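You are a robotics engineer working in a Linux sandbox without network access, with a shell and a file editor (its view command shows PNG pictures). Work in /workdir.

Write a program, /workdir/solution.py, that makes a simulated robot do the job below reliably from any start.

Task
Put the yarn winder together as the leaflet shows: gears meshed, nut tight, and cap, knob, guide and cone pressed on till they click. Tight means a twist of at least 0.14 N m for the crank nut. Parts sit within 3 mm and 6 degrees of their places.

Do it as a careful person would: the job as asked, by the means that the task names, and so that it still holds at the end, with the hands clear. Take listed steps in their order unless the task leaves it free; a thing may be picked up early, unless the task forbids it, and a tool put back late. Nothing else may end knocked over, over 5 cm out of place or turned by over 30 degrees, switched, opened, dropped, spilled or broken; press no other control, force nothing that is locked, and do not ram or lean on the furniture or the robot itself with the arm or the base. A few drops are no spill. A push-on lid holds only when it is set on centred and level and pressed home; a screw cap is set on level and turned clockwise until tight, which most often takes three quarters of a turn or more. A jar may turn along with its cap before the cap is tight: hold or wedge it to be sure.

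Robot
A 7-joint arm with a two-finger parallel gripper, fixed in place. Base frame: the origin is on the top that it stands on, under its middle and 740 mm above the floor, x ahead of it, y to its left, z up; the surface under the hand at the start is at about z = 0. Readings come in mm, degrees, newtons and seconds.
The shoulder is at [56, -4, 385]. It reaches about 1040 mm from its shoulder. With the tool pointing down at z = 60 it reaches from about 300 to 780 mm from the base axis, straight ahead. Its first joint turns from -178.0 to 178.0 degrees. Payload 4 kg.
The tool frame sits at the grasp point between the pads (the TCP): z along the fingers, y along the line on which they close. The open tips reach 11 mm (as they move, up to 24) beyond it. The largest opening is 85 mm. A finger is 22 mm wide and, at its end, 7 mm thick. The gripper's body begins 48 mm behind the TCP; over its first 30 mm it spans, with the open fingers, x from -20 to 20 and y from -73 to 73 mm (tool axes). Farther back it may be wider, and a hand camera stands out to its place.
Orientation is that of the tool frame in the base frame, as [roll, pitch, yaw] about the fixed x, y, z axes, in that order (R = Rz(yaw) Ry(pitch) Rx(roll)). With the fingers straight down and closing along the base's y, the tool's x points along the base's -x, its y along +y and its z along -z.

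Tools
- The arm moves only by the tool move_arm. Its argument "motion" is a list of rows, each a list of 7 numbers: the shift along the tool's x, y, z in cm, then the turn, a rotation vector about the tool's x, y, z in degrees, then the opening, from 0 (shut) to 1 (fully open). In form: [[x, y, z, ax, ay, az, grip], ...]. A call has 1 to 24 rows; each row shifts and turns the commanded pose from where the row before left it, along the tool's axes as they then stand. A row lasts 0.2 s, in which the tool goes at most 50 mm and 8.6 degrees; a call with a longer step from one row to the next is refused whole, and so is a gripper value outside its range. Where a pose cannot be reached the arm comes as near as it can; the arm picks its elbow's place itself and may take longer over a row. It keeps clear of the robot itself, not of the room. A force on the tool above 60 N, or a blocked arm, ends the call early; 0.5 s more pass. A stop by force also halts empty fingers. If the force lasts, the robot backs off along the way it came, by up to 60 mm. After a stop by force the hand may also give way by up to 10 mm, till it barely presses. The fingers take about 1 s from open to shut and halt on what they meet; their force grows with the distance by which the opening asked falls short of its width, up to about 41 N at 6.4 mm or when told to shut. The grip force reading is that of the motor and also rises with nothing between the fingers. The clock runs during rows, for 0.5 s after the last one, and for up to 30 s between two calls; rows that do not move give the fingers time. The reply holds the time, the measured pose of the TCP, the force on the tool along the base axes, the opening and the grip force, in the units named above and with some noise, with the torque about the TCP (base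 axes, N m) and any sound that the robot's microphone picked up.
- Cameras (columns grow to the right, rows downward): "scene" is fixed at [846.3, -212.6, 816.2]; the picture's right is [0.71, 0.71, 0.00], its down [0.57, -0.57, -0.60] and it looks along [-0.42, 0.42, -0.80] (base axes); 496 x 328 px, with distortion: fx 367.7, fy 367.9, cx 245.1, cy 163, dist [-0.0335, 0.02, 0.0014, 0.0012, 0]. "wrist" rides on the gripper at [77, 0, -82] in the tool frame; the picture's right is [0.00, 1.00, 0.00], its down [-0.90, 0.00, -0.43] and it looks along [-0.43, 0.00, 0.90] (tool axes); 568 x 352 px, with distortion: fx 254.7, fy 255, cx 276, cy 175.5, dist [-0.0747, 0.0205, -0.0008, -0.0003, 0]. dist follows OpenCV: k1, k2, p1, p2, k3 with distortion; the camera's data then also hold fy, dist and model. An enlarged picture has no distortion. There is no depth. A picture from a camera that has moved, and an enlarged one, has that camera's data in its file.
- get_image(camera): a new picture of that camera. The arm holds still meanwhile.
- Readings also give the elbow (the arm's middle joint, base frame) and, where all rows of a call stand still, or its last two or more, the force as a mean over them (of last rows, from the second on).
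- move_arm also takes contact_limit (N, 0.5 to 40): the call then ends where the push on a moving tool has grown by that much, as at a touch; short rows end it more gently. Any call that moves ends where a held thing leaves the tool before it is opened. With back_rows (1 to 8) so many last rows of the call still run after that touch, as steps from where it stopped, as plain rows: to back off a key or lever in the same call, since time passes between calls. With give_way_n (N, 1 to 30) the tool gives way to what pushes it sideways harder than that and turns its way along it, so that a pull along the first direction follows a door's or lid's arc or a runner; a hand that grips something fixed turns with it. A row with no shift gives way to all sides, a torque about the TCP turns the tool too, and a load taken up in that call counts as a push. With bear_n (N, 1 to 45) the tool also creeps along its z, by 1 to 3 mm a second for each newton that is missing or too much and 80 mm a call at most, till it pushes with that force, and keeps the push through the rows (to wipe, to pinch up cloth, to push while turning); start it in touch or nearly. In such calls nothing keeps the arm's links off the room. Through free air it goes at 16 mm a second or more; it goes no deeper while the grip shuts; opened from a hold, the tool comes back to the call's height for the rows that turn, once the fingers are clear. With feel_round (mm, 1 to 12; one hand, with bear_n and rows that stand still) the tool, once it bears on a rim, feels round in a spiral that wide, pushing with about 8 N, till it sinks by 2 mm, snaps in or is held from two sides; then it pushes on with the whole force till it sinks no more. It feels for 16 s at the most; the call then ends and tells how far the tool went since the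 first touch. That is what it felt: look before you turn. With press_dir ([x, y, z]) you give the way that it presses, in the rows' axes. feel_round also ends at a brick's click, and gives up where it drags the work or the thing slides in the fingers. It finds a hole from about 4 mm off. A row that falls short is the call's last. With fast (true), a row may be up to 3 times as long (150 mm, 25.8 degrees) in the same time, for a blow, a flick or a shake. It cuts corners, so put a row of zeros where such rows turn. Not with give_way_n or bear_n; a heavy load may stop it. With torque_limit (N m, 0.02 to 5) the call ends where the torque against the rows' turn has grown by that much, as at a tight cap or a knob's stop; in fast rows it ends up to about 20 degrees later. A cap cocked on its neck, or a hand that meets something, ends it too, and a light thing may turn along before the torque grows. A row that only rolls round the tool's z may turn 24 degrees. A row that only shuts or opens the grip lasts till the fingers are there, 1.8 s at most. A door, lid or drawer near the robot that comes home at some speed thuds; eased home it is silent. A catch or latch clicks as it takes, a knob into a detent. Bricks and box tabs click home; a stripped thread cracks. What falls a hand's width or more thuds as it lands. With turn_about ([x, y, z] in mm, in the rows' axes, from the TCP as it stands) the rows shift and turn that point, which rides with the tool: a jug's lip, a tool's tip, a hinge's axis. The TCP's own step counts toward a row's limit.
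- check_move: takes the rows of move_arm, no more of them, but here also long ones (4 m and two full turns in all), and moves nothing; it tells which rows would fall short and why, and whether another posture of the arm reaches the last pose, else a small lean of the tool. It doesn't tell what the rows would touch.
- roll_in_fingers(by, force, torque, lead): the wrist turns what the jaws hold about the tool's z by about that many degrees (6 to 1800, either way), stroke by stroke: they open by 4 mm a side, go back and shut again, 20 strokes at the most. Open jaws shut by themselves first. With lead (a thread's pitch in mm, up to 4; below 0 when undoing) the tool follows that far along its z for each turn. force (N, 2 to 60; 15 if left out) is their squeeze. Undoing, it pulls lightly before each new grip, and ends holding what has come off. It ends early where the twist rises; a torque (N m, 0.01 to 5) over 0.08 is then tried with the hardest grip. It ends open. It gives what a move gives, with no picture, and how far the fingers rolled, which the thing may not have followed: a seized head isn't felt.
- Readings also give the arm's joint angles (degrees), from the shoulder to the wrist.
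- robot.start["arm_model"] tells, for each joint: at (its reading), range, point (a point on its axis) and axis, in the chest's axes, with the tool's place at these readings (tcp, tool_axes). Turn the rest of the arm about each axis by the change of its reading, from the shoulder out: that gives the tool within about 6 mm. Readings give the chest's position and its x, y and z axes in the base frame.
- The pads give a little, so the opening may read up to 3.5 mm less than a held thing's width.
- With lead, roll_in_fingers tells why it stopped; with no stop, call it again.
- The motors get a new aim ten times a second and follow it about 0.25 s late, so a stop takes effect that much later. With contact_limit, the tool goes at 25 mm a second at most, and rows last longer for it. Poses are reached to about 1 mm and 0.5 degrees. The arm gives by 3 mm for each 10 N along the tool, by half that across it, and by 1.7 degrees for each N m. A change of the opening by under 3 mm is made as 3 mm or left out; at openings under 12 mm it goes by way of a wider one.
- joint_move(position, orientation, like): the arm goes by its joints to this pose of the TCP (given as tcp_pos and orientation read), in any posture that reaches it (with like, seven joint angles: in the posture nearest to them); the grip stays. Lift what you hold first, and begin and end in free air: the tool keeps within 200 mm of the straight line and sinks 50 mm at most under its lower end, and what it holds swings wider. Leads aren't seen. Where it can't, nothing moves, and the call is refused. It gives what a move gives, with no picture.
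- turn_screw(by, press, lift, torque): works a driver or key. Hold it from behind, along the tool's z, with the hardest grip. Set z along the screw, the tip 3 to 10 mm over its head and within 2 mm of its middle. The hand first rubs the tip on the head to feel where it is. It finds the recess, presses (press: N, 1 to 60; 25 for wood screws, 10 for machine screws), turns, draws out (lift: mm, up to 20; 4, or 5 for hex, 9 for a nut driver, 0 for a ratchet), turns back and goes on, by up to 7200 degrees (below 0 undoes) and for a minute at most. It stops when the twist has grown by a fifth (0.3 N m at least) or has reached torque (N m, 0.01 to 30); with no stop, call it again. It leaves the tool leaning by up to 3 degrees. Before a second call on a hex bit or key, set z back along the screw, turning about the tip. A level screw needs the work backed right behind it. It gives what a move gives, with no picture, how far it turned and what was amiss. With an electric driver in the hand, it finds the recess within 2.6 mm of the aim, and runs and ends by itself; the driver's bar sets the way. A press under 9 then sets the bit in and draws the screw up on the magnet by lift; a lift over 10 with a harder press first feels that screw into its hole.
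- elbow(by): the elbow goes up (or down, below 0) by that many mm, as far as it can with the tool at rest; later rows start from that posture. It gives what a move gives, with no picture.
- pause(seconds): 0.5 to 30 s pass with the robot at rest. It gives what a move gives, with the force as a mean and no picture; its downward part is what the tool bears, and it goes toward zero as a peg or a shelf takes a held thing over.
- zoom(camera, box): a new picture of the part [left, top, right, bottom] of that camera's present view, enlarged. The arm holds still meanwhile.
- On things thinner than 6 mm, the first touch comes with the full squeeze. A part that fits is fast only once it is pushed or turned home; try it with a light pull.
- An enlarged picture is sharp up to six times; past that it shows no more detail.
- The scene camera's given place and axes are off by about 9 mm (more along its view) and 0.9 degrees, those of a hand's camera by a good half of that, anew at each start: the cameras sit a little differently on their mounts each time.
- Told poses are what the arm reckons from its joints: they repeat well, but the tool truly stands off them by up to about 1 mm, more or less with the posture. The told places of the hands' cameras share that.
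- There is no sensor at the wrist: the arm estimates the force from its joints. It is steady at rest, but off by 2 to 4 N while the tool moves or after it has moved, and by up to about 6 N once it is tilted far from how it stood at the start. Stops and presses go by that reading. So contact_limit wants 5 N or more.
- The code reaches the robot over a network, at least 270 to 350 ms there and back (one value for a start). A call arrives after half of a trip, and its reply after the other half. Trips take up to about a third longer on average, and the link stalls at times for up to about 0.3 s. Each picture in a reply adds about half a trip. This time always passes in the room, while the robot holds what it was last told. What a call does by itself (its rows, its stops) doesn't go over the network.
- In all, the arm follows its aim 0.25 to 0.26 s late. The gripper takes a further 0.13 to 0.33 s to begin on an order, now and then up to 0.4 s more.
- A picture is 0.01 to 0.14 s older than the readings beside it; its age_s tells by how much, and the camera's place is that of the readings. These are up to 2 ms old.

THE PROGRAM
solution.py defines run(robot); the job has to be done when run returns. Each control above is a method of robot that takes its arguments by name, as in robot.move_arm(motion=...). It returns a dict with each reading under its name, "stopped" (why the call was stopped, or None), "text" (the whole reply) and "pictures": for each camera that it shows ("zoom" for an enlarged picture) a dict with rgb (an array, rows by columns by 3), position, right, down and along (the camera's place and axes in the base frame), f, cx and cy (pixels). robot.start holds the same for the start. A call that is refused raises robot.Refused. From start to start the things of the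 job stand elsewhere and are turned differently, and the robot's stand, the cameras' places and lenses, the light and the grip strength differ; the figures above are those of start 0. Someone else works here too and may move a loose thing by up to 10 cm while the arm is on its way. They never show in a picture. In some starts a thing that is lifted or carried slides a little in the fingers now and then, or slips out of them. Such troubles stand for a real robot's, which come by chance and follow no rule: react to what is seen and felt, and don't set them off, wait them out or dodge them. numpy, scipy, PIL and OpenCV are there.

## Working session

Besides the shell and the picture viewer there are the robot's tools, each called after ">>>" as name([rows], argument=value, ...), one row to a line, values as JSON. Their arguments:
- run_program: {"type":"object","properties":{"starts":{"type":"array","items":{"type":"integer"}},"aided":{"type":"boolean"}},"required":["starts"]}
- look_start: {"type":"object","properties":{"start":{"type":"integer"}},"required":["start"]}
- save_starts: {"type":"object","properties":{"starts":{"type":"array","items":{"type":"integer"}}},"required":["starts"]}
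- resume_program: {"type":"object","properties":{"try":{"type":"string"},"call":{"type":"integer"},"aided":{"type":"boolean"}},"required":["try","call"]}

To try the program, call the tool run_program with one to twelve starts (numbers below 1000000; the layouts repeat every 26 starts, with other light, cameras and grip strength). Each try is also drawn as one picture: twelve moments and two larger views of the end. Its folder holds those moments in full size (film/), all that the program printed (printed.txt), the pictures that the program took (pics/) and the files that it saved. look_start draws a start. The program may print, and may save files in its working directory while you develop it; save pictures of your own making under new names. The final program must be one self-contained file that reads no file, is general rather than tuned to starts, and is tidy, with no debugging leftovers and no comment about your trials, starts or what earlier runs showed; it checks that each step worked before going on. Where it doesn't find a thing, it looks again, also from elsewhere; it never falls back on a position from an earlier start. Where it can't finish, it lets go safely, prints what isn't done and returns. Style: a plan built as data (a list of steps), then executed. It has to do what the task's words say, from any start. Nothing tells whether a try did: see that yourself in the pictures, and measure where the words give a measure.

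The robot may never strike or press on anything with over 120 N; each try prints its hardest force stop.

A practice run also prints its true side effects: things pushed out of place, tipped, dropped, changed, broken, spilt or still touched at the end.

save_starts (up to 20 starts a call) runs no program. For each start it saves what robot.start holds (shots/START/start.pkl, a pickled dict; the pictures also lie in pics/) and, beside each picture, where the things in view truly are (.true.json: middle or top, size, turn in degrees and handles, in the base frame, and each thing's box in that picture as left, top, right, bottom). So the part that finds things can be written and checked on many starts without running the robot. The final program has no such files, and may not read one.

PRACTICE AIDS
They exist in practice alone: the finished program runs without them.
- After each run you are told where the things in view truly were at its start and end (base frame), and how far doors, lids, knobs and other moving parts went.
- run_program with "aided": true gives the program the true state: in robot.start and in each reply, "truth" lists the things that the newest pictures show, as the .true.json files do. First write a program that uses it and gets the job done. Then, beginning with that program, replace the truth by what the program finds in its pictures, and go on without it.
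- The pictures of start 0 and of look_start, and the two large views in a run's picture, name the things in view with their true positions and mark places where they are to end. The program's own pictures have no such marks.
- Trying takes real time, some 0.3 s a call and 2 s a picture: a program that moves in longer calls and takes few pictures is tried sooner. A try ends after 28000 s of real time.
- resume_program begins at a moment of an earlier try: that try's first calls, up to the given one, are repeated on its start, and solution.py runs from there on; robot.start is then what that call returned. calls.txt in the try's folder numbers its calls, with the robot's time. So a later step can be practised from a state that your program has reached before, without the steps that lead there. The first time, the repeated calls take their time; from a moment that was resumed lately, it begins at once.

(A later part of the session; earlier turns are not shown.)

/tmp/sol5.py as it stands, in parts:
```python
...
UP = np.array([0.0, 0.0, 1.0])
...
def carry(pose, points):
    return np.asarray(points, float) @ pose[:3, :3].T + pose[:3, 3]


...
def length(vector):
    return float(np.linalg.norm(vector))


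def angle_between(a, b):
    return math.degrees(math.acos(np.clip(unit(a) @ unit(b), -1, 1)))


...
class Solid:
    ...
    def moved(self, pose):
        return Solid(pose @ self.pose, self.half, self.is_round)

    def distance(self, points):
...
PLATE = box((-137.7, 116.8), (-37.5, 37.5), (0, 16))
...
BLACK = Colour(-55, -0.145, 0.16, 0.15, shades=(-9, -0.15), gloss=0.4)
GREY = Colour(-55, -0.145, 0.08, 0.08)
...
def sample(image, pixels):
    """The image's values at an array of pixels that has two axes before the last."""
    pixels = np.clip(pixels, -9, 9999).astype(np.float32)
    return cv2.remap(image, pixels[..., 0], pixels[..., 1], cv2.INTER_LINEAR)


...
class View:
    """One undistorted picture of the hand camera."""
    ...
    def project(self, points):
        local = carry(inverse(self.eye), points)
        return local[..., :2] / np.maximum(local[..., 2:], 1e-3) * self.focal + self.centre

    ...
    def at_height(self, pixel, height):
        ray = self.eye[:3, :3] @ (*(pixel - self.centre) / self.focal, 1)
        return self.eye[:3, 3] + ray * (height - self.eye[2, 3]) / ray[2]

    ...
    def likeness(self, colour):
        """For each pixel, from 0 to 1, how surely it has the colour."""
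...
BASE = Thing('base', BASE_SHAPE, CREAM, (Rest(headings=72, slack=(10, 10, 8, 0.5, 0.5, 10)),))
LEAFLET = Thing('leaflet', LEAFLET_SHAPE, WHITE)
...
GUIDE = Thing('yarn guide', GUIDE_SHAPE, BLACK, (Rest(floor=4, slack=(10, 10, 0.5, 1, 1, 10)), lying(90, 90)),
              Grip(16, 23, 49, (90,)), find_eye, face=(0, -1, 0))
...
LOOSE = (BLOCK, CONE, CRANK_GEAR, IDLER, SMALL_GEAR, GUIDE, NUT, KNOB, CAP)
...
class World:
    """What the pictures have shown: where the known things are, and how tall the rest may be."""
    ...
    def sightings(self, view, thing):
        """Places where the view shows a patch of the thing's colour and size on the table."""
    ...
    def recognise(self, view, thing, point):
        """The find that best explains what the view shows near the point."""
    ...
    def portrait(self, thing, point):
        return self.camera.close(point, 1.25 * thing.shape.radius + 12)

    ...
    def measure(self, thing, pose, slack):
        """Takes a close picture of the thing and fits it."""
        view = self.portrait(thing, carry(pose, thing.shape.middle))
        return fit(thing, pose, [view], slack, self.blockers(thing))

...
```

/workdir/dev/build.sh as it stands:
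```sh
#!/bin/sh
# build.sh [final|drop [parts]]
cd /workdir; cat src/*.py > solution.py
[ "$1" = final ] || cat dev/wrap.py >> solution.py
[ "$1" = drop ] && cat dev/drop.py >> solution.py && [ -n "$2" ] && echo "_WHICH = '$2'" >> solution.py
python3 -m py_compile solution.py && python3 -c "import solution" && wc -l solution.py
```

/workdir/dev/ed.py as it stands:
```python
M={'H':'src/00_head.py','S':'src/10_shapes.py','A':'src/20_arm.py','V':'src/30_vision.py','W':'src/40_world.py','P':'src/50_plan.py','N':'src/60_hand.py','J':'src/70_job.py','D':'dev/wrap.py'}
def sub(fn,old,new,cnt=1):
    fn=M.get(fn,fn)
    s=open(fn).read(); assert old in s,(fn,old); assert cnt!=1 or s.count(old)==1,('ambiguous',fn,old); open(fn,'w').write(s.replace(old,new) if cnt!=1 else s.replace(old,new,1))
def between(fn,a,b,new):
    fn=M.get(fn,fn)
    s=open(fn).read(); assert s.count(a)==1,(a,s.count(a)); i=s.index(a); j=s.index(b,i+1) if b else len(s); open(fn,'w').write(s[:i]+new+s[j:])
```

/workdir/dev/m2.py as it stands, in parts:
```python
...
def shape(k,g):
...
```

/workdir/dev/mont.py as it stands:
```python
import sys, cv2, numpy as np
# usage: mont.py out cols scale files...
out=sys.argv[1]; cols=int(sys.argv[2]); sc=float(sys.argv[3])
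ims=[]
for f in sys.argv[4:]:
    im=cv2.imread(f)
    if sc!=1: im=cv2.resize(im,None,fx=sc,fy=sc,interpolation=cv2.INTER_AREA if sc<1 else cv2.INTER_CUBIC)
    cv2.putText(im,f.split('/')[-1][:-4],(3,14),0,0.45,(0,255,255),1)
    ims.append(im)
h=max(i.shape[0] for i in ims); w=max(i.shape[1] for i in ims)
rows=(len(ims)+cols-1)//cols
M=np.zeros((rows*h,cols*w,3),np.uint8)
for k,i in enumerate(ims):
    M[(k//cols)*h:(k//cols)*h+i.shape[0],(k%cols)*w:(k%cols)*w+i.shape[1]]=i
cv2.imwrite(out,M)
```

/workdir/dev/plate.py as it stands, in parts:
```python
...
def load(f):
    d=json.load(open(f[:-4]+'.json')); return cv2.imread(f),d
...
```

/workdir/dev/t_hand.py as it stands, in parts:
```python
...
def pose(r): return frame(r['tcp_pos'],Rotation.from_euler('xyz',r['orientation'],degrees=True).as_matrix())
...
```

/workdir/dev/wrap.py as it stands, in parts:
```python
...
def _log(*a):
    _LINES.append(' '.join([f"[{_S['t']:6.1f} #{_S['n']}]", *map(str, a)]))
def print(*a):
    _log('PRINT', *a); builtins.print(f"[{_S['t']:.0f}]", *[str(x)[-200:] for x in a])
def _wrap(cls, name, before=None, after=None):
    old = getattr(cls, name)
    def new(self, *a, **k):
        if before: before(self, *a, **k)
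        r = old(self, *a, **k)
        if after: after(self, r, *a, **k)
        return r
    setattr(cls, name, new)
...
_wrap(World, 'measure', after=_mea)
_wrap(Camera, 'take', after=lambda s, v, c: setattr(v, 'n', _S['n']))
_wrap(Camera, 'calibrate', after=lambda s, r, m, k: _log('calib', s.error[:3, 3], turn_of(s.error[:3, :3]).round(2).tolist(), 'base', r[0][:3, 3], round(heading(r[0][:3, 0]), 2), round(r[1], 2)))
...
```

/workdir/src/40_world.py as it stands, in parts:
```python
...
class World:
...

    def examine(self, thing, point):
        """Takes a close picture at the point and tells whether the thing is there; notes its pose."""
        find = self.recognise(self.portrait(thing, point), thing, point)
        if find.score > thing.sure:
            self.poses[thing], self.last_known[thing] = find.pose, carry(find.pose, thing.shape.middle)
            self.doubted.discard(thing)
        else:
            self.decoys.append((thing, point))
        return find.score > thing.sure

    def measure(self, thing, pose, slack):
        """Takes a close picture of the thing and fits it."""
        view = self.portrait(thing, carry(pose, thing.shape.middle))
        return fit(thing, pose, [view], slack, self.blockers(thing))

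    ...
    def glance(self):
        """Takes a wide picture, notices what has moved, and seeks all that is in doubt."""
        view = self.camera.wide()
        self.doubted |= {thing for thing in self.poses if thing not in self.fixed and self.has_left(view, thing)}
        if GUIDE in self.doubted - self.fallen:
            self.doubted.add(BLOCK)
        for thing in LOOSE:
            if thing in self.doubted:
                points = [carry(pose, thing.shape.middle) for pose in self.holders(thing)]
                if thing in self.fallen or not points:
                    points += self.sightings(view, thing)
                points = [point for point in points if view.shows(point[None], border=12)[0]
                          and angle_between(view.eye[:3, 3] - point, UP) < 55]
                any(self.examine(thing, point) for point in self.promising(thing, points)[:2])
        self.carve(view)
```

```bash
cd /workdir; cat > dev/k5.py <<'E'
import sys,pickle,types,json,glob,dataclasses
sys.path.insert(0,'/tmp'); import sol5 as S, numpy as np, cv2
from sol5 import *
np.set_printoptions(suppress=True,precision=2,linewidth=200)
L=pickle.load(open('runs/059_start1087/log.pkl','rb')); C=L['ckpt'][2]
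cam=types.SimpleNamespace(place=C['cam']['place'],error=C['error'],grey=C['grey'])
object.__setattr__(GUIDE,'settle',None)
def view(n):
    p=json.load(open(f'runs/058_start1087/pics/{n:03d}_zoom.json')); p['rgb']=cv2.imread(f'runs/058_start1087/pics/{n:03d}_zoom.png')[...,::-1]
    return View(p,cam,0)
w=World(cam); w.poses={BASE:C['poses']['base'],LEAFLET:C['poses']['leaflet']}
for n in (43,87,88,95,101,112,114,121,123,128,130,374,384,388,393,395,401,406,412):
    v=view(n); w.fallen={GUIDE} if n>90 else set()
    pt=v.at_height(np.array(v.size[::-1])/2,10 if n>90 else 38)
    pts=sorted(w.sightings(v,GUIDE),key=lambda p:length(p-pt))[:1]
    for p in [pt]+pts:
        f=w.recognise(v,GUIDE,p)
        if f.pose is None: print(n,'none'); continue
        bulk=GUIDE.shape.bulk[0].moved(f.pose)
        g=sample(v.likeness(GREY),v.project((bulk.corners+bulk.pose[:3,3])/2)[None]).mean()
        print(n,p,f'score {f.score:.2f} grey {g:.2f} tilt {angle_between(f.pose[:3,2],UP):.0f}',bulk.pose[:3,3],'<<<' if f.score>0.27 else '')
E
python3 dev/k5.py
```

```text
43 [453.91 129.85  38.  ] score 0.31 grey 0.19 tilt 0 [449.21 105.58  38.53] <<<
43 [457.98 126.3   38.5 ] score 0.28 grey 0.34 tilt 0 [444.47 103.01  38.51] <<<
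87 [563.08 144.43  38.  ] score 0.16 grey 1.00 tilt 0 [562.79 156.17  38.5 ] 
87 [558.34 144.55  38.5 ] score 0.13 grey 1.00 tilt 0 [565.88 159.07  38.49] 
88 [461.66 328.32  38.  ] score 0.19 grey 0.33 tilt 0 [415.63 357.4   38.52] 
88 [467.1  314.87  38.5 ] score 0.21 grey 0.18 tilt 0 [420.33 358.32  38.5 ] 
95 none
95 none
101 [ 265.71 -178.41   10.  ] score 0.38 grey 0.59 tilt 98 [ 198.35 -267.14   10.42] <<<
101 [ 211.63 -226.5    38.5 ] score 0.51 grey 0.83 tilt 90 [ 193.64 -281.5     7.92] <<<
112 [652.96 153.93  10.  ] score 0.20 grey 1.00 tilt 90 [586.41 168.23   7.94] 
112 [585.72 138.47  38.5 ] score 0.24 grey 0.99 tilt 90 [584.61 177.6    8.  ] 
114 [835.86 225.6   10.  ] score 0.37 grey 0.19 tilt 90 [854.82 240.34   7.9 ] <<<
114 [838.15 214.5   38.5 ] score 0.30 grey 0.21 tilt 90 [846.31 235.61   7.97] <<<
121 [476.3  361.07  10.  ] score 0.28 grey 0.00 tilt 90 [434.82 381.96   7.9 ] <<<
121 [448.85 351.36  38.5 ] score 0.29 grey 0.00 tilt 90 [436.58 380.97   7.9 ] <<<
123 [416.65 385.87  10.  ] score 0.30 grey 0.00 tilt 90 [428.36 391.07   8.04] <<<
123 [412.36 393.94  38.5 ] score 0.28 grey 0.00 tilt 89 [437.49 380.05   8.02] <<<
128 [407.78 409.01  10.  ] score 0.12 grey 1.00 tilt 90 [400.46 462.99   7.99] 
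128 [409.32 400.03  38.5 ] score 0.14 grey 1.00 tilt 90 [400.45 460.85   7.99] 
130 [378.13 414.34  10.  ] score 0.17 grey 1.00 tilt 90 [381.3  434.32   7.91] 
130 [409.32 400.03  38.5 ] score 0.16 grey 1.00 tilt 90 [404.1  459.64   7.96] 
374 [444.74 385.    10.  ] score 0.17 grey 1.00 tilt 90 [407.47 444.71   7.96] 
374 [412.36 396.98  38.5 ] score 0.17 grey 1.00 tilt 90 [408.85 445.66   7.95] 
384 [413.04  46.33  10.  ] score 0.39 grey 0.61 tilt 90 [426.41  60.79   7.87] <<<
384 [384.98  62.43  38.5 ] score 0.35 grey 0.28 tilt 90 [419.8   53.47   7.98] <<<
388 [447.69  80.06  10.  ] score 0.14 grey 0.09 tilt 90 [362.73 -50.79  23.93] 
388 [457.98  -7.52  38.5 ] score 0.22 grey 0.76 tilt 90 [342.99 -69.56  23.74] 
393 [529.58 101.66  10.  ] score 0.18 grey 0.21 tilt 90 [470.24  48.43  23.95] 
393 [515.76  83.72  38.5 ] score 0.18 grey 0.20 tilt 90 [470.24  48.41  23.95] 
395 [516.    34.49  10.  ] score 0.35 grey 0.99 tilt 84 [504.42  41.79   3.5 ] <<<
395 [503.6   25.94  38.5 ] score 0.14 grey 0.45 tilt 90 [471.73  60.4    7.97] 
401 [402.57 -79.87  10.  ] score 0.45 grey 0.07 tilt 90 [419.9  -54.95   7.96] <<<
401 [427.56 -62.26  38.5 ] score 0.45 grey 0.06 tilt 90 [419.81 -55.05   7.98] <<<
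406 [435.96 -40.07  10.  ] score 0.15 grey 0.97 tilt 90 [430.44  81.35   8.29] 
406 [436.69 -59.22  38.5 ] score 0.36 grey 0.98 tilt 90 [428.46  96.06   7.93] <<<
412 [439.97 -33.81  10.  ] score 0.19 grey 0.93 tilt 90 [379.74 -55.39  23.94] 
412 [381.94 -40.98  38.5 ] score 0.17 grey 0.78 tilt 90 [380.3  -44.35  23.67] 
```

```bash
cd /workdir; P=runs/058_start1087/pics; python3 dev/mont.py /tmp/m3.png 5 0.5 $(for n in 414 417 418 419 422 424 425 428 429 430 433 434 435 438 439 440 443 444 445 448 ; do echo $P/${n}_zoom.png; done); sed -i 's/^for n in (43.*/for n in (412,417,422,424,428,433,438,443,448,455,460,465,470,476,482,487,492,498,503,509):/' dev/k5.py; python3 dev/k5.py
```

```text
412 [439.97 -33.81  10.  ] score 0.19 grey 0.93 tilt 90 [379.74 -55.39  23.94] 
412 [381.94 -40.98  38.5 ] score 0.17 grey 0.78 tilt 90 [380.3  -44.35  23.67] 
417 [454.1   43.78  10.  ] score 0.46 grey 0.35 tilt 90 [473.18  65.2   24.  ] <<<
417 [497.52   7.69  38.5 ] score 0.15 grey 0.43 tilt 90 [473.46  67.2    8.  ] 
422 [434.26 -44.55  10.  ] score 0.35 grey 0.21 tilt 90 [420.24 -55.18   7.88] <<<
422 [430.61 -71.39  38.5 ] score 0.37 grey 0.19 tilt 90 [414.98 -60.91   7.94] <<<
424 none
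424 none
428 [445.2  -30.35  10.  ] score 0.30 grey 0.41 tilt 90 [424.27 -50.51   7.88] <<<
428 [451.89 -34.89  38.5 ] score 0.26 grey 0.48 tilt 90 [328.92 -56.7    7.9 ] 
433 [442.91 -31.14  10.  ] score 0.17 grey 0.70 tilt 90 [372.57 -38.52   8.01] 
433 [436.69 -34.89  38.5 ] score 0.06 grey 0.75 tilt 90 [375.86 -42.89   7.94] 
438 [440.99 -35.81  10.  ] score 0.29 grey 0.15 tilt 90 [417.43 -56.84   7.96] <<<
438 [461.02 -44.02  38.5 ] score 0.32 grey 0.36 tilt 90 [413.57 -63.49   7.95] <<<
443 [442.84 -33.85  10.  ] score 0.28 grey 0.27 tilt 90 [413.06 -59.99   7.98] <<<
443 [430.61 -68.35  38.5 ] score 0.40 grey 0.07 tilt 90 [418.05 -56.5    8.01] <<<
448 [443.59 -33.59  10.  ] score 0.29 grey 0.30 tilt 90 [424.13 -48.79   7.99] <<<
448 [454.94 -31.85  38.5 ] score 0.46 grey 0.17 tilt 90 [416.66 -58.11   7.79] <<<
455 [438.62 -35.14  10.  ] score 0.37 grey 0.02 tilt 90 [420.51 -52.55   8.01] <<<
455 [403.23 -74.43  38.5 ] score 0.13 grey 0.62 tilt 90 [413.93 -65.89   7.95] 
460 [439.7  -35.96  10.  ] score 0.35 grey 0.29 tilt 90 [413.51 -60.     7.91] <<<
460 [467.1  -37.93  38.5 ] score 0.35 grey 0.28 tilt 90 [405.73 -67.1    8.01] <<<
465 [445.2  -36.49  10.  ] score 0.39 grey 0.16 tilt 90 [412.97 -58.68   7.95] <<<
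465 [476.23 -25.77  38.5 ] score 0.39 grey 0.16 tilt 90 [412.96 -58.68   7.94] <<<
470 [441.4  -29.99  10.  ] score 0.20 grey 0.50 tilt 90 [375.24 -42.69  23.9 ] 
470 [442.77 -25.77  38.5 ] score 0.11 grey 0.49 tilt 90 [372.93 -48.98   7.94] 
476 [438.41 -33.67  10.  ] score 0.09 grey 1.00 tilt 90 [386.49 -10.49   7.92] 
476 [445.81 -31.85  38.5 ] score 0.10 grey 1.00 tilt 90 [386.98 -12.92   7.91] 
482 [438.91 -37.92  10.  ] score 0.34 grey 0.29 tilt 90 [419.49 -54.05   7.99] <<<
482 [464.06 -40.98  38.5 ] score 0.35 grey 0.75 tilt 90 [434.39 -37.57   8.  ] <<<
487 [445.38 -34.04  10.  ] score 0.35 grey 0.20 tilt 90 [418.46 -54.52   8.03] <<<
487 [430.61 -68.35  38.5 ] score 0.35 grey 0.07 tilt 90 [418.89 -56.22   7.96] <<<
492 [450.92 -24.4   10.  ] score 0.23 grey 0.04 tilt 90 [342.13 -51.16   7.98] 
492 [454.94 -31.85  38.5 ] score 0.23 grey 0.56 tilt 90 [320.46 -60.14   7.99] 
498 [438.19 -35.82  10.  ] score 0.30 grey 0.00 tilt 90 [420.96 -54.3    7.95] <<<
498 [403.23 -74.43  38.5 ] score 0.14 grey 0.58 tilt 90 [415.24 -66.69   7.97] 
503 [439.68 -36.94  10.  ] score 0.34 grey 0.41 tilt 90 [420.29 -55.27   7.85] <<<
503 [467.1  -37.93  38.5 ] score 0.34 grey 0.20 tilt 90 [408.97 -64.27   7.88] <<<
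509 [440.87 -31.92  10.  ] score 0.16 grey 0.98 tilt 90 [389.44 -48.84  24.06] 
509 [391.07 -44.02  38.5 ] score 0.17 grey 0.85 tilt 90 [387.77 -48.91  24.03] 
```

View /tmp/m3.png

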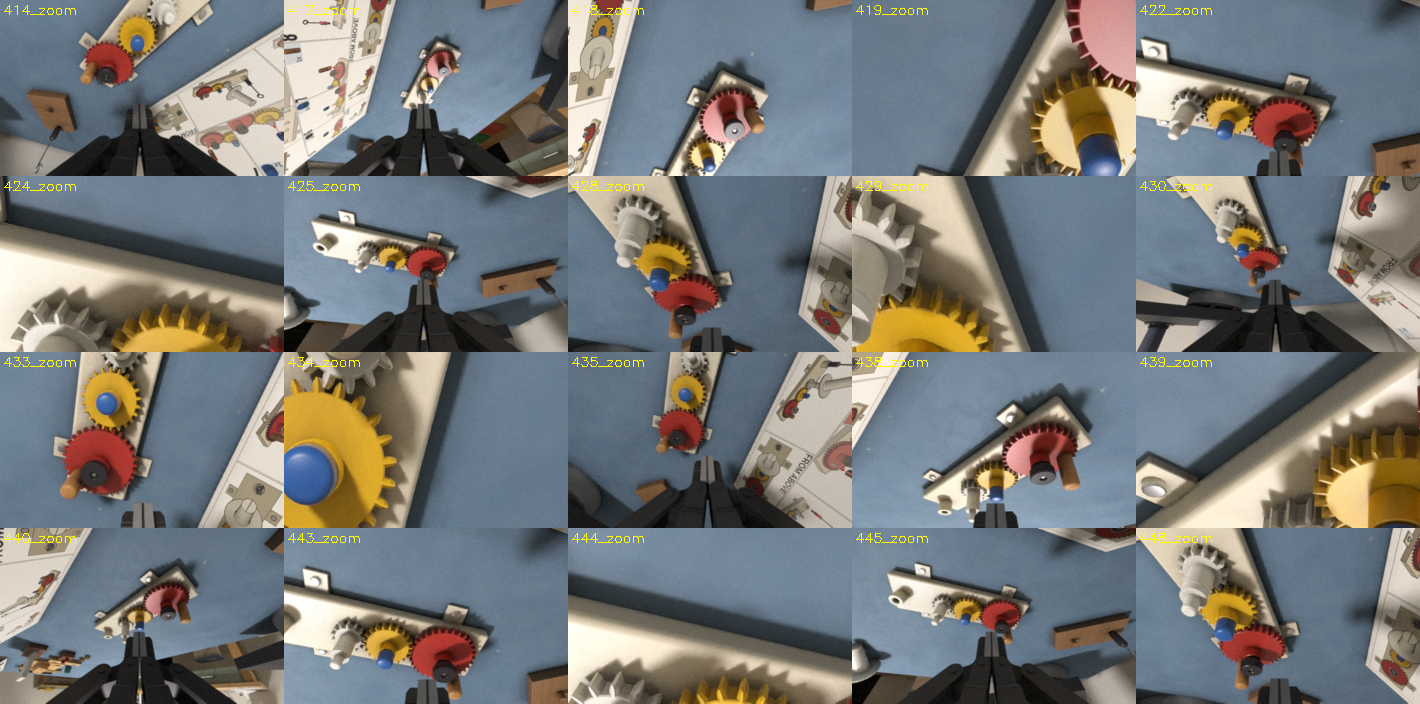

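```bash
cd /workdir; python3 - <<'E'
import sys; sys.path.insert(0,'dev')
from ed import *
between('W','    def examine(self, thing, point):','    def measure(self, thing, pose, slack):','''    def is_credible(self, view, thing, pose):
        """Whether a fit keeps out of the base and, if the thing is black, lacks the tint that a shadow has."""
        bulk = thing.shape.bulk[0].moved(pose)
        middle = bulk.pose[:3, 3]
        grey = sample(view.likeness(GREY), view.project((bulk.corners + middle) / 2)[None]).mean()
        is_clear = PLATE.moved(self.poses[BASE]).distance(middle) > 0.7 * bulk.half.min()
        return is_clear and (thing.colour is not BLACK or grey > 1 / 3)

    def examine(self, thing, point):
        """Takes a close picture at the point and tells whether the thing is there; notes its pose."""
        view = self.portrait(thing, point)
        find = self.recognise(view, thing, point)
        is_there = find.score > thing.sure and self.is_credible(view, thing, find.pose)
        if is_there:
            self.poses[thing], self.last_known[thing] = find.pose, carry(find.pose, thing.shape.middle)
            self.doubted.discard(thing)
        else:
            self.decoys.append((thing, point))
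        return is_there

''')
sub('W',"if thing in self.fallen or not points:","if thing in self.fallen or thing is not GUIDE:")
sub('D',"_wrap(Camera, 'take'","_wrap(World, 'is_credible', after=lambda s, r, v, t, p: r or _log('NOT CREDIBLE', t.name))\n_wrap(Camera, 'take'")
E
dev/build.sh drop 'guide nut'; awk 'length > 120' src/*.py | wc -l
# offline: would any true find of earlier runs be refused by the plate test?
python3 - <<'E'
import sys,pickle,glob
sys.path.insert(0,'/tmp'); from sol5 import *
BY={t.name:t for t in LOOSE}; n=0
for f in sorted(glob.glob('/workdir/runs/0[3-5]*/log.pkl')):
    L=pickle.load(open(f,'rb'))
    if len(L.get('ckpt',[]))<3: continue
    base=L['ckpt'][-1]['poses'].get('base')
    for k,name,pose,score,err in L['fits']:
        t=BY.get(name)
        if t and pose is not None and score>t.sure:
            b=t.shape.bulk[0].moved(pose); d=PLATE.moved(base).distance(b.pose[:3,3]); n+=1
            if d<0.85*b.half.min(): print(f.split('/')[-2],k,name,round(score,2),round(float(d),1),round(float(d/b.half.min()),2))
print(n)
E
```

```text
2237 solution.py
0
034_start181 467 yarn guide 0.34 -0.2 -0.02
034_start183 96 idler gear 0.58 4.2 0.83
047_start1038 341 yarn guide 0.47 -0.5 -0.06
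047_start1038 348 yarn guide 0.33 0.1 0.01
047_start1038 353 yarn guide 0.39 -0.6 -0.07
047_start1038 359 yarn guide 0.42 1.2 0.15
3284
```

>>> run_program(starts=[567,570,579,576,584,562], aided=true)

```text
start 567: the program ran to its end; ended at 1137 s after 490 calls; force stops 0; side effects: winder guide is still touched; picture: runs/060_start567/film.png
truly, at the start (base frame, mm): small gear middle [584.0, 177.0, 27.0], turned 17.0 degrees; idler gear middle [607.0, 321.0, 12.0], turned 60.0 degrees; crank gear middle [415.0, 248.0, 13.0], turned 20.0 degrees; crank nut middle [468.0, -103.0, 8.0], turned 118.0 degrees; axle cap middle [500.0, -66.0, 8.0], turned -51.0 degrees; crank knob middle [320.0, 110.0, 9.0], turned -92.0 degrees; yarn guide middle [210.0, -232.0, 69.0], turned -101.0 degrees; winding cone middle [497.0, 119.0, 37.0], turned 40.0 degrees; leaflet middle [630.0, -139.0, 133.0], turned -135.0 degrees; brass nut middle [689.0, 407.0, 8.0], turned 45.0 degrees; ledge peg middle [754.0, 351.0, 25.0], turned -135.0 degrees
truly, at the end (base frame, mm): small gear middle [471.0, 53.0, 45.0], turned 3.0 degrees; idler gear middle [438.0, 21.0, 30.0], turned 44.0 degrees; crank gear middle [390.0, -27.0, 31.0], turned -174.0 degrees; crank nut middle [390.0, -27.0, 50.0], turned 134.0 degrees; axle cap middle [438.0, 21.0, 51.0], turned -36.0 degrees; crank knob middle [363.0, -30.0, 48.0], turned 157.0 degrees; yarn guide middle [335.0, 245.0, 250.0], turned 0.0 degrees; winding cone middle [453.0, 412.0, 30.0], turned 42.0 degrees
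[334] put on the nut: the crank nut slipped out of the fingers
[837] press in the guide: the yarn guide slipped out of the fingers
[1049] press in the guide: the yarn guide is nowhere to be seen
[1137] _S['t'] > _LIMIT: raise RuntimeError('dev time limit')
                                                                               ^^^^^^^^^^^^^^^^^^^^^^^^^^^^^^^^^^^^
RuntimeError: dev time limit

END 1137

start 570: the program ran to its end; ended at 1023 s after 408 calls; force stops 0; side effects: none; picture: runs/060_start570/film.png
truly, at the start (base frame, mm): small gear middle [451.0, -127.0, 27.0], turned 161.0 degrees; idler gear middle [252.0, -106.0, 12.0], turned -122.0 degrees; crank gear middle [146.0, -229.0, 13.0], turned 27.0 degrees; crank nut middle [375.0, -646.0, 8.0], turned -25.0 degrees; axle cap middle [219.0, -349.0, 8.0], turned 170.0 degrees; crank knob middle [317.0, -818.0, 9.0], turned 143.0 degrees; yarn guide middle [221.0, -634.0, 69.0], turned -121.0 degrees; winding cone middle [244.0, -452.0, 34.0], turned 69.0 degrees; peg block middle [246.0, -591.0, 17.0], turned -121.0 degrees; leaflet middle [555.0, -503.0, 133.0], turned -85.0 degrees
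truly, at the end (base frame, mm): small gear middle [295.0, -330.0, 45.0], turned 86.0 degrees; idler gear middle [295.0, -375.0, 30.0], turned -110.0 degrees; crank gear middle [295.0, -443.0, 31.0], turned -174.0 degrees; crank nut middle [295.0, -443.0, 50.0], turned -22.0 degrees; axle cap middle [295.0, -375.0, 51.0], turned -173.0 degrees; crank knob middle [267.0, -446.0, 48.0], turned 171.0 degrees; yarn guide middle [295.0, -256.0, 83.0], turned 178.0 degrees; winding cone middle [453.0, -100.0, 28.0], turned -163.0 degrees; ledge peg middle [285.0, 81.0, 25.0], turned -90.0 degrees; brass nut middle [200.0, 75.0, 8.0], turned 90.0 degrees; peg stand middle [285.0, 105.0, 13.0], turned -90.0 degrees; ledge peg middle [285.0, 129.0, 25.0], turned -90.0 degrees; flower painting middle [405.0, 135.0, 60.0], turned -90.0 degrees; brass nut middle [200.0, 135.0, 8.0], turned 90.0 degrees; slotted block middle [405.0, 135.0, 10.0], turned -90.0 degrees; leaflet middle [555.0, -503.0, 133.0], turned -85.0 degrees
[405] put on the nut: the crank nut slipped out of the fingers
[840] press in the guide: the yarn guide slipped out of the fingers
[1023] press in the guide: there is no clear way for the hand
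[1023] press in the guide: there is no clear way for the hand
[1023] press in the guide: there is no clear way for the hand
[1023] press in the guide: there is no clear way for the hand
[1023] press in the guide: there is no clear way for the hand
[1023] Not done: press in the guide, press on the cone
END 1023

start 579: the program ran to its end; ended at 576 s after 304 calls; force stops 0; side effects: none; picture: runs/060_start579/film.png
truly, at the start (base frame, mm): small gear middle [550.0, -21.0, 27.0], turned -9.0 degrees; idler gear middle [806.0, 168.0, 12.0], turned -15.0 degrees; crank gear middle [560.0, 200.0, 13.0], turned 122.0 degrees; crank nut middle [391.0, 143.0, 8.0], turned -28.0 degrees; axle cap middle [354.0, 73.0, 8.0], turned 117.0 degrees; crank knob middle [484.0, -105.0, 9.0], turned 96.0 degrees; yarn guide middle [223.0, -236.0, 69.0], turned -174.0 degrees; winding cone middle [342.0, -194.0, 43.0], turned 100.0 degrees; leaflet middle [628.0, -156.0, 133.0], turned -136.0 degrees; peg block middle [273.0, -230.0, 17.0], turned -174.0 degrees
truly, at the end (base frame, mm): small gear middle [470.0, 53.0, 45.0], turned 6.0 degrees; idler gear middle [438.0, 21.0, 30.0], turned -70.0 degrees; crank gear middle [390.0, -27.0, 31.0], turned -172.0 degrees; crank nut middle [184.0, 291.0, 13.0], turned -24.0 degrees; axle cap middle [354.0, 73.0, 8.0], turned 117.0 degrees; crank knob middle [484.0, -105.0, 9.0], turned 96.0 degrees; winding cone middle [342.0, -194.0, 43.0], turned 100.0 degrees; peg stand middle [771.0, 368.0, 13.0], turned -135.0 degrees; flower painting middle [877.0, 304.0, 60.0], turned -135.0 degrees; slotted block middle [877.0, 304.0, 10.0], turned -135.0 degrees; leaflet middle [628.0, -156.0,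 133.0], turned -136.0 degrees
[266] put on the nut: the fingers did not close on the crank nut
[301] put on the nut: the crank nut slipped out of the fingers
[422] put on the nut: the crank nut is nowhere to be seen
[538] put on the nut: the crank nut is nowhere to be seen
[576] _S['t'] > _LIMIT: raise RuntimeError('dev time limit')
                                                                               ^^^^^^^^^^^^^^^^^^^^^^^^^^^^^^^^^^^^
RuntimeError: dev time limit

END 576

start 576: the program ran to its end; ended at 1146 s after 490 calls; force stops 0; side effects: none; picture: runs/060_start576/film.png
truly, at the start (base frame, mm): small gear middle [328.0, 352.0, 27.0], turned -141.0 degrees; idler gear middle [508.0, 107.0, 12.0], turned 141.0 degrees; crank gear middle [328.0, 108.0, 13.0], turned -84.0 degrees; crank nut middle [525.0, 348.0, 8.0], turned 96.0 degrees; axle cap middle [579.0, 175.0, 8.0], turned 44.0 degrees; crank knob middle [566.0, 400.0, 9.0], turned -115.0 degrees; yarn guide middle [924.0, 370.0, 69.0], turned 3.0 degrees; winding cone middle [697.0, 110.0, 39.0], turned 92.0 degrees
truly, at the end (base frame, mm): small gear middle [530.0, 294.0, 45.0], turned -152.0 degrees; idler gear middle [575.0, 295.0, 30.0], turned -156.0 degrees; crank gear middle [643.0, 295.0, 31.0], turned -54.0 degrees; crank nut middle [643.0, 295.0, 50.0], turned 23.0 degrees; axle cap middle [576.0, 295.0, 51.0], turned 60.0 degrees; crank knob middle [660.0, 272.0, 48.0], turned 101.0 degrees; yarn guide middle [455.0, 295.0, 82.0], turned 0.0 degrees; winding cone middle [531.0, 299.0, 114.0], turned -105.0 degrees; leaflet middle [577.0, 555.0, 133.0], turned -1.0 degrees
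[135] put on the small gear: the fingers did not close on the crank nut
[324] put on the nut: the crank nut slipped out of the fingers
[742] press on the knob: the crank knob does not click
[851] press in the guide: the yarn guide slipped out of the fingers
[928] press in the guide: the yarn guide cannot be made out
END 1146

start 584: the program ran to its end; ended at 1112 s after 444 calls; force stops 0; side effects: winder guide is still touched; picture: runs/060_start584/film.png
truly, at the start (base frame, mm): small gear middle [200.0, 221.0, 27.0], turned 152.0 degrees; idler gear middle [295.0, 400.0, 12.0], turned -98.0 degrees; crank gear middle [505.0, 123.0, 13.0], turned 86.0 degrees; crank nut middle [581.0, 341.0, 8.0], turned -68.0 degrees; axle cap middle [757.0, 117.0, 8.0], turned 133.0 degrees; crank knob middle [823.0, 165.0, 9.0], turned -131.0 degrees; yarn guide middle [851.0, 306.0, 69.0], turned -2.0 degrees; winding cone middle [689.0, 107.0, 39.0], turned -178.0 degrees; leaflet middle [568.0, 491.0, 133.0], turned -3.0 degrees; flower painting middle [65.0, 355.0, 60.0], turned 0.0 degrees; ledge peg middle [119.0, 235.0, 25.0], turned 0.0 degrees; slotted block middle [65.0, 355.0, 10.0], turned 0.0 degrees; peg stand middle [95.0, 235.0, 13.0], turned 0.0 degrees; brass nut middle [125.0, 150.0, 8.0], turned 180.0 degrees
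truly, at the end (base frame, mm): small gear middle [530.0, 245.0, 45.0], turned 167.0 degrees; idler gear middle [575.0, 244.0, 30.0], turned -118.0 degrees; crank gear middle [643.0, 245.0, 31.0], turned -35.0 degrees; crank nut middle [643.0, 245.0, 50.0], turned 143.0 degrees; axle cap middle [575.0, 245.0, 51.0], turned 134.0 degrees; crank knob middle [666.0, 229.0, 48.0], turned -148.0 degrees; yarn guide middle [455.0, 244.0, 83.0], turned 154.0 degrees; winding cone middle [689.0, 107.0, 39.0], turned -178.0 degrees; leaflet middle [568.0, 491.0, 133.0], turned -3.0 degrees; brass nut middle [125.0, 150.0, 8.0], turned 180.0 degrees; peg block middle [801.0, 308.0, 17.0], turned -2.0 degrees; peg stand middle [95.0, 235.0, 13.0], turned 0.0 degrees; brass nut middle [65.0, 150.0, 8.0], turned 180.0 degrees; flower painting middle [65.0, 355.0, 60.0], turned 0.0 degrees; slotted block middle [65.0, 355.0, 10.0], turned 0.0 degrees
[115] put on the small gear: the small gear is not where it was seen
[273] put on the nut: the crank nut slipped out of the fingers
[840] press in the guide: the yarn guide slipped out of the fingers
[874] press in the guide: the fingers met something beside the yarn guide
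[999] press in the guide: the fingers did not close on the yarn guide
[1022] press in the guide: the yarn guide is not where it was seen
[1088] press in the guide: the yarn guide does not click
[1112] _S['t'] > _LIMIT: raise RuntimeError('dev time limit')
                                                                               ^^^^^^^^^^^^^^^^^^^^^^^^^^^^^^^^^^^^
RuntimeError: dev time limit

END 1112

start 562: the program ran to its end; ended at 1078 s after 447 calls; force stops 0; side effects: none; picture: runs/060_start562/film.png
truly, at the start (base frame, mm): small gear middle [196.0, 367.0, 27.0], turned -177.0 degrees; idler gear middle [280.0, 415.0, 12.0], turned -166.0 degrees; crank gear middle [227.0, 176.0, 13.0], turned -24.0 degrees; crank nut middle [380.0, 188.0, 8.0], turned 136.0 degrees; axle cap middle [554.0, 205.0, 8.0], turned 95.0 degrees; crank knob middle [508.0, 180.0, 9.0], turned 42.0 degrees; yarn guide middle [754.0, 352.0, 69.0], turned 0.0 degrees; winding cone middle [791.0, 95.0, 36.0], turned 90.0 degrees
truly, at the end (base frame, mm): small gear middle [430.0, 295.0, 45.0], turned -178.0 degrees; idler gear middle [475.0, 295.0, 30.0], turned 171.0 degrees; crank gear middle [543.0, 295.0, 31.0], turned -44.0 degrees; crank nut middle [543.0, 295.0, 50.0], turned 126.0 degrees; axle cap middle [475.0, 295.0, 51.0], turned 112.0 degrees; crank knob middle [563.0, 276.0, 48.0], turned -74.0 degrees; yarn guide middle [355.0, 295.0, 82.0], turned 0.0 degrees; winding cone middle [434.0, 294.0, 114.0], turned 161.0 degrees; peg block middle [704.0, 352.0, 17.0], turned 0.0 degrees; leaflet middle [470.0, 574.0, 133.0], turned 0.0 degrees
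[162] mesh the idler gear: the fingers did not close on the idler gear
[320] put on the nut: the crank nut slipped out of the fingers
[808] press in the guide: the yarn guide slipped out of the fingers
END 1078
```

```bash
cd /workdir; grep -c "NOT CREDIBLE" runs/060_*/log.txt; awk '/DROP yarn/{p=1} p' runs/060_start570/log.txt | cut -c1-210 | tail -120
```

```text
runs/060_start562/log.txt:0
runs/060_start567/log.txt:2
runs/060_start570/log.txt:2
runs/060_start576/log.txt:0
runs/060_start579/log.txt:0
runs/060_start584/log.txt:0
[ 836.0 #309] DROP yarn guide [40.2 28.8 53.7]
[ 837.7 #310]     move_ 1  [ 325.9 -406.4  104.2] tilt 54 F [0.1 0.6 0.3] g 46.0  
[ 839.6 #311]     move_ 1  [ 326.  -406.4  104.1] tilt 54 F [0.  0.6 0.4] g 3.6  
[ 839.6 #311] PRINT press in the guide: the yarn guide slipped out of the fingers
[ 839.6 #311] inspect yarn guide
[ 839.6 #311] look for yarn guide [ 326.  -406.4    0. ] 340
[ 842.2 #312]     joint 0  [ 243.1 -280.7  123.6] tilt 27 F [ 0.4  1.  -0.7] g 3.6 [-33  39   0 141 -72 -27   1] 
[ 845.6 #313]     joint 0  [ 428.5 -241.   145.6] tilt 15 F [-0.5  0.5 -0.1] g 3.6 [-36  34   1 122 -28  10  45] 
[ 849.3 #314]     joint 0  [ 362.5 -342.5  235.7] tilt 15 F [-0.9 -0.7 -1.1] g 3.6 [-38  30   0 104  20  46  85] 
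[ 850.6 #315]     move_ 2  [ 362.8 -342.4  235.4] tilt 15 F [-0.8 -0.7 -1.1] g 3.6  
[ 850.6 #317] recognise yarn guide [ 172.1 -449.    38.5] s=0.06 sup=1 at [  80.4 -475.2    8. ] tilt 90.0 err [-275.6 -121.2 -228. ] ttilt 58
[ 850.6 #319] recognise yarn guide [ 345.4 -436.9   38.5] s=0.46 sup=32 at [ 335.3 -415.5    7.9] tilt 89.7 err [ -20.7  -61.5 -228.1] ttilt 58
[ 850.6 #319] NOT CREDIBLE yarn guide
[ 850.6 #319] look for yarn guide [ 326.  -406.4    0. ] 340
[ 859.6 #320]     joint 0  [ 390.4 -444.1  235.3] tilt 15 F [-0.8 -1.2  0.6] g 3.6 [-50  52   2  58   4  84  20] 
[ 860.8 #321]     move_ 2  [ 390.2 -443.6  234.9] tilt 15 F [ 0.4 -0.8 -0.5] g 3.6  
[ 860.8 #323] recognise yarn guide [ 220.3 -631.9   69.4] s=0.01 sup=-30 at [ 220.1 -631.8   69.4] tilt 0.1 err [-158.9 -194.8 -165.6] ttilt 58
[ 860.8 #325] recognise yarn guide [ 178.2 -479.4   38.5] s=0.46 sup=23 at [  59.5 -494.5    8. ] tilt 90.0 err [-319.5  -57.5 -227. ] ttilt 58
[ 860.8 #325] look for yarn guide [  59.5 -494.5    8. ] 230.0
[ 867.8 #326]     joint 0  [ 145.6 -494.8  119.4] tilt 45 F [1.  1.2 2.4] g 3.6 [-58  63   0  76  39  73  36] 
[ 869.1 #327]     move_ 2  [ 145.9 -494.9  119.6] tilt 45 F [1.  1.2 2.3] g 3.6  
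[ 869.1 #329] recognise yarn guide [  59.5 -494.5    8. ] s=0.31 sup=10 at [  61.2 -493.7    7.9] tilt 89.9 err [ -73.8    1.3 -119.1] ttilt 88
[ 869.1 #330] inspect yarn guide
[ 869.1 #330] look for yarn guide [  61.2 -493.7    7.9] 230.0
[ 876.8 #331]     joint 0  [  69.7 -510.   147.5] tilt 15 F [-0.2 -0.3 -0.2] g 3.6 [-85  53   0  76   6  66  22] 
[ 878.1 #332]     move_ 2  [  70.2 -509.9  147.2] tilt 15 F [-0.2 -0.3 -0.3] g 3.6  
[ 878.1 #333] recognise yarn guide [  61.2 -493.7    7.9] s=0.13 sup=-8 at [  47.7 -509.1    8. ] tilt 89.9 err [ -16.3  -10.1 -140. ] ttilt 58
[ 878.1 #335] recognise yarn guide [  71.7 -506.8   38.5] s=0.13 sup=-10 at [  54.9 -511.7    8. ] tilt 90.0 err [  -9.1  -12.7 -140. ] ttilt 58
[ 878.1 #337] recognise yarn guide [  50.4 -482.5   38.5] s=0.19 sup=-3 at [  46.8 -441.6    8. ] tilt 90.0 err [ -17.2   57.4 -140. ] ttilt 58
[ 878.1 #337] look for yarn guide [  61.2 -493.7    7.9] 340
[ 885.3 #338]     joint 0  [  98.7 -558.2  243.2] tilt 15 F [ 0.5 -0.2  0.9] g 3.6 [-83  53   1  56   5  86  22] 
[ 886.6 #339]     move_ 2  [  98.5 -558.1  243.1] tilt 15 F [ 0.5 -0.2  1. ] g 3.6  
[ 886.6 #341] recognise yarn guide [ 257.2 -512.9   38.5] s=0.00 sup=-inf at [ 273.  -548.7   69.5] tilt 0.3 err [ 181.    -1.7 -174.5] ttilt 58
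[ 886.6 #343] recognise yarn guide [ 126.5 -503.8   38.5] s=0.28 sup=9 at [ 107.3 -488.9    8. ] tilt 90.0 err [  15.3   58.1 -236. ] ttilt 58
[ 886.6 #343] look for yarn guide [  61.2 -493.7    7.9] 340
[ 893.6 #344]     joint 0  [ 193.7 -493.7  215.5] tilt 30 F [0.5 1.5 1. ] g 3.6 [-60  48   0  76  27  73  48] 
[ 894.9 #345]     move_ 2  [ 193.5 -493.9  215.4] tilt 30 F [0.5 1.5 1. ] g 3.6  
[ 894.9 #347] recognise yarn guide [  59.6 -452.1   38.5] s=0.07 sup=-0 at [  -6.6 -473.     8. ] tilt 90.1 err [-187.6   21.  -212. ] ttilt 73
[ 894.9 #349] recognise yarn guide [ 163.  -476.4   38.5] s=0.53 sup=35 at [  89.5 -492.8    8. ] tilt 90.0 err [ -91.5    1.2 -212. ] ttilt 73
[ 894.9 #349] look for yarn guide [  89.5 -492.8    8. ] 230.0
[ 905.5 #350]     joint 0  [  84.3 -512.8  147.5] tilt 15 F [ 0.2 -1.5  0.8] g 3.6 [-91  53   2  75 -10  66 -43] 
[ 906.8 #351]     move_ 2  [  84.6 -512.8  147.5] tilt 15 F [ 0.1 -1.4  0.9] g 3.6  
[ 906.8 #353] recognise yarn guide [  89.5 -492.8    8. ] s=0.35 sup=15 at [  92.4 -486.1    8. ] tilt 90.7 err [  -2.6   18.9 -140. ] ttilt 58
[ 906.8 #354] inspect winding cone
[ 906.8 #354] look for winding cone [  87.3 -468.1   27.6] 230.0
[ 913.5 #355]     joint 0  [  77.3 -484.7  167.2] tilt 15 F [ 1.4 -1.2  0.4] g 3.6 [-93  48  -1  82  -7  64 -24] 
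[ 914.8 #356]     move_ 2  [  77.5 -484.8  167.3] tilt 15 F [ 1.4 -1.3  0.7] g 3.6  
[ 914.8 #357] recognise winding cone [  87.3 -468.1   27.6] s=0.69 sup=137 at [  86.3 -471.3   28.3] tilt 118.7 err [ 0.3 -1.3  0.3] ttilt 118
[ 914.8 #358] TAKE winding cone cost 138 width 35 tilts 18 17 to [ 458.  -151.6   52.2] hold [15.5 -8.7 49. ]
[ 924.3 #359]     joint 0  [ 103.  -468.5  120.4] tilt 18 F [0.1 0.3 0.4] g 3.6 [-73  44   0 107  36  30  48] 
[ 925.6 #360]     move_ 2  [ 103.4 -468.6   95.3] tilt 18 F [-1.4  0.   0.4] g 44.1  
[ 925.6 #361] measure winding cone s=0.55 sup=85 at [  87.8 -472.    28. ] tilt 118.5 err [-0.2 -0.   0. ] ttilt 118 moved [1.49, -0.72, -0.27] [ 0.3 -0.1 -0.2]
[ 927.5 #362]     move_ 2  [ 100.6 -471.6   80.8] tilt 18 F [ 1.1 -0.4  0.8] g 44.1  
[ 930.0 #363]     move_ 8 {'contact_limit': 9} [  89.3 -477.2   42.9] tilt 18 F [-0.4  0.2  2.7] g 44.1  
[ 932.2 #364]     move_ 1  [  89.7 -477.    42.9] tilt 18 F [-0.5  0.3  2.9] g 36.3  
[ 933.6 #365]     move_ 3  [  89.7 -477.2   67.3] tilt 18 F [-0.2  0.5 -0.3] g 36.3  
[ 935.0 #366]     move_ 2  [  89.7 -477.3   82.5] tilt 18 F [ 0.5 -0.3 -0.7] g 36.3  
[ 939.1 #367]     joint 0  [ 324.3 -327.9  145.2] tilt 14 F [ 1.6 -1.4 -1. ] g 36.3 [-41  37   1 113  26  31  58] 
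[ 941.6 #368]     joint 0  [404.5 -85.9 197.1] tilt 9 F [ 0.7  0.6 -1.6] g 36.3 [ -7  26  -1 120  15  36  70] 
[ 944.1 #369]     joint 0  [ 463.1 -100.5   66.4] tilt 17 F [ 0.5 -0.2 -1.6] g 36.3 [ -2  50   0 111  38  28  43] 
[ 945.4 #370]     move_ 2  [ 462.9 -100.7   66.8] tilt 17 F [ 0.6 -0.2 -1.6] g 36.3  
[ 946.7 #371]     move_ 2  [462.8 -99.6  58.6] tilt 17 F [ 0.7  0.9 -0.5] g 36.3  
[ 949.3 #372]     move_ 10 {'contact_limit': 6} [ 463.7 -100.3   43.3] tilt 17 F [0.3 0.2 1.3] g 36.3  ['stopped in row 9: the force on the tool changed by as much as was asked; the commanded pose now lies on t
[ 949.3 #372] let go at [ 459.1 -151.6   53.1] in base [-223.5  164.1   53.1]
[ 950.8 #373]     move_ 3  [ 463.5 -100.3   43.3] tilt 17 F [0.4 0.1 1.2] g 36.3  
[ 952.3 #374]     move_ 1  [ 463.2 -100.5   43.3] tilt 17 F [1.1 0.3 0.8] g 44.7  
[ 954.5 #375]     move_ 7  [467.  -84.2  96. ] tilt 17 F [ 1.2 -0.4  0.9] g 44.7  
[ 954.5 #375] inspect yarn guide
[ 954.5 #375] look for yarn guide [  92.4 -486.1    8. ] 230.0
[ 956.0 #376]     move_ 2  [467.1 -84.3 121.9] tilt 17 F [-0.4 -0.8 -0.2] g 44.7  
[ 957.6 #377]     joint 0  [409.2 -73.2 141.4] tilt 17 F [-0.8 -0.4  0.1] g 44.7 [  2  36   0 121  32  32  45] 
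[ 961.5 #378]     joint 0  [ 318.2 -286.6  132.2] tilt 3 F [ 3.1 -0.8  0.6] g 44.7 [-47  37   1 115   1  31 -11] 
[ 965.4 #379]     joint 0  [  77.7 -470.9  147.2] tilt 15 F [ 1.1  0.  -0.5] g 44.7 [-96  39   2 108 -31  30 -66] 
[ 967.4 #380]     move_ 2  [  78.  -470.6  147.1] tilt 15 F [ 1.3 -0.2 -0.6] g 0.0  
[ 967.4 #382] recognise yarn guide [  92.4 -486.1    8. ] s=0.36 sup=20 at [  63.5 -438.6    8. ] tilt 89.8 err [ 1.5 -2.6 -0. ] ttilt 90
[ 967.4 #383] look for yarn guide [  63.5 -438.6    8. ] 230.0
[ 976.5 #384]     joint 0  [  73.1 -455.5  147.9] tilt 15 F [ 0.8 -1.2 -0.2] g 0.0 [-84  47   0  89   7  58  20] 
[ 977.8 #385]     move_ 2  [  73.  -455.5  147.9] tilt 15 F [ 0.9 -1.2 -0.2] g 0.0  
[ 977.8 #387] recognise yarn guide [  63.5 -438.6    8. ] s=0.39 sup=28 at [  62.4 -436.6    8. ] tilt 89.6 err [ 0.4 -0.6  0. ] ttilt 90
[ 977.8 #388] TAKE yarn guide cost 69 width 16 tilts 27 63 to [ 294.9 -254.6   16.7] hold [  5.6 -20.9  43.8]
[ 983.8 #389]     joint 0  [  26.2 -445.3  113.2] tilt 26 F [ 1.5 -1.7 -0.5] g 0.0 [-77  48   1 103  36  43  20] 
[ 986.4 #390]     joint 0  [  63.8 -429.2   78.2] tilt 27 F [ 0.5 -0.3  0.9] g 0.0 [-69  49   2 116  67  28  18] 
[ 988.3 #391]     move_ 2  [  63.8 -429.5   78.4] tilt 27 F [ 0.5 -0.4  0.9] g 24.8  
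[ 988.3 #392] measure yarn guide s=0.40 sup=29 at [  61.7 -437.1    8.1] tilt 89.7 err [-0.3 -1.1  0.1] ttilt 90 moved [-0.71, -0.55, 0.07] [-0.   0.1  0.5]
[ 990.2 #393]     move_ 2  [  56.8 -432.5   65.3] tilt 27 F [0.8 1.5 0.1] g 24.8  
[ 992.9 #394]     move_ 9 {'contact_limit': 9} [  40.5 -439.8   30. ] tilt 27 F [1.4 0.2 1.2] g 24.8  
[ 994.6 #395]     move_ 1  [  40.6 -439.7   30. ] tilt 27 F [1.3 0.2 1.4] g 16.0  
[ 996.0 #396]     move_ 3  [  40.3 -439.8   54.1] tilt 27 F [0.3 1.  0.9] g 16.0  
[1000.1 #397]     joint 0  [ 166.3 -316.5   98.6] tilt 13 F [ 0.8 -0.3 -0.6] g 16.0 [-58  40   3 127  37  19 -16] 
[1003.1 #398]     joint 0  [ 252.4 -190.1  146. ] tilt 0 F [-0.1 -1.2  1.5] g 16.0 [-45  27   0 138   0  14 -45] 
[1006.6 #399]     joint 0  [ 349.2 -177.2   74.7] tilt 19 F [ 0.3 -1.5 -0.5] g 16.0 [-17  46   1 140 -40 -23 -40] 
[1009.9 #400]     joint 0  [ 295.  -232.5  145.8] tilt 63 F [1.3 0.7 0.3] g 16.0 [ 13  64   3 142 -86 -58 -30] 
[1011.5 #401]     joint 0  [ 295.6 -232.5  100.2] tilt 63 F [-0.4  1.4 -0.7] g 16.0 [ 10  73  -1 138 -84 -63 -35] 
[1012.8 #402]     move_ 2  [ 295.2 -232.2   95.3] tilt 63 F [ 2.1  0.3 -0.8] g 16.0  
[1014.1 #403]     move_ 2  [ 294.6 -232.7   87.2] tilt 63 F [ 1.5 -0.1  0.6] g 16.0  
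[1017.4 #404]     move_ 12 {'contact_limit': 8} [ 294.8 -233.    60.6] tilt 63 F [1.8 0.4 2.7] g 16.0  
[1017.4 #404] threaded -0.5 off [-0.3 -0.7]
[1017.4 #404] let go at [ 294.6 -255.3   16.2] in base [-119.7   -0.3   16.2]
[1018.9 #405]     move_ 3  [ 294.8 -233.1   60.6] tilt 63 F [1.8 0.2 2.7] g 16.0  
[1020.4 #406]     move_ 1  [ 295.  -232.7   59.4] tilt 63 F [0.  0.6 0.7] g 25.6  
[1022.6 #407]     move_ 7  [ 295.2 -183.6   84.3] tilt 63 F [0.3 1.4 1.2] g 25.6  
[1022.6 #407] look for yarn guide [ 294.9 -254.6   82.2] 230.0
[1022.6 #407] PRINT press in the guide: there is no clear way for the hand
[1022.6 #407] inspect yarn guide
[1022.6 #407] look for yarn guide [ 294.9 -254.6   82.2] 230.0
[1022.6 #407] PRINT press in the guide: there is no clear way for the hand
[1022.6 #407] inspect yarn guide
[1022.6 #407] look for yarn guide [ 294.9 -254.6   82.2] 230.0
[1022.6 #407] PRINT press in the guide: there is no clear way for the hand
[1022.6 #407] inspect yarn guide
[1022.6 #407] look for yarn guide [ 294.9 -254.6   82.2] 230.0
[1022.6 #407] PRINT press in the guide: there is no clear way for the hand
[1022.6 #407] inspect yarn guide
[1022.6 #407] look for yarn guide [ 294.9 -254.6   82.2] 230.0
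[1022.6 #407] PRINT press in the guide: there is no clear way for the hand
[1022.6 #407] PRINT Not done: press in the guide, press on the cone
[1022.6 #407] look for base [ 294.8 -364.5   28. ] 380
[1022.6 #407] END cpu 104
```

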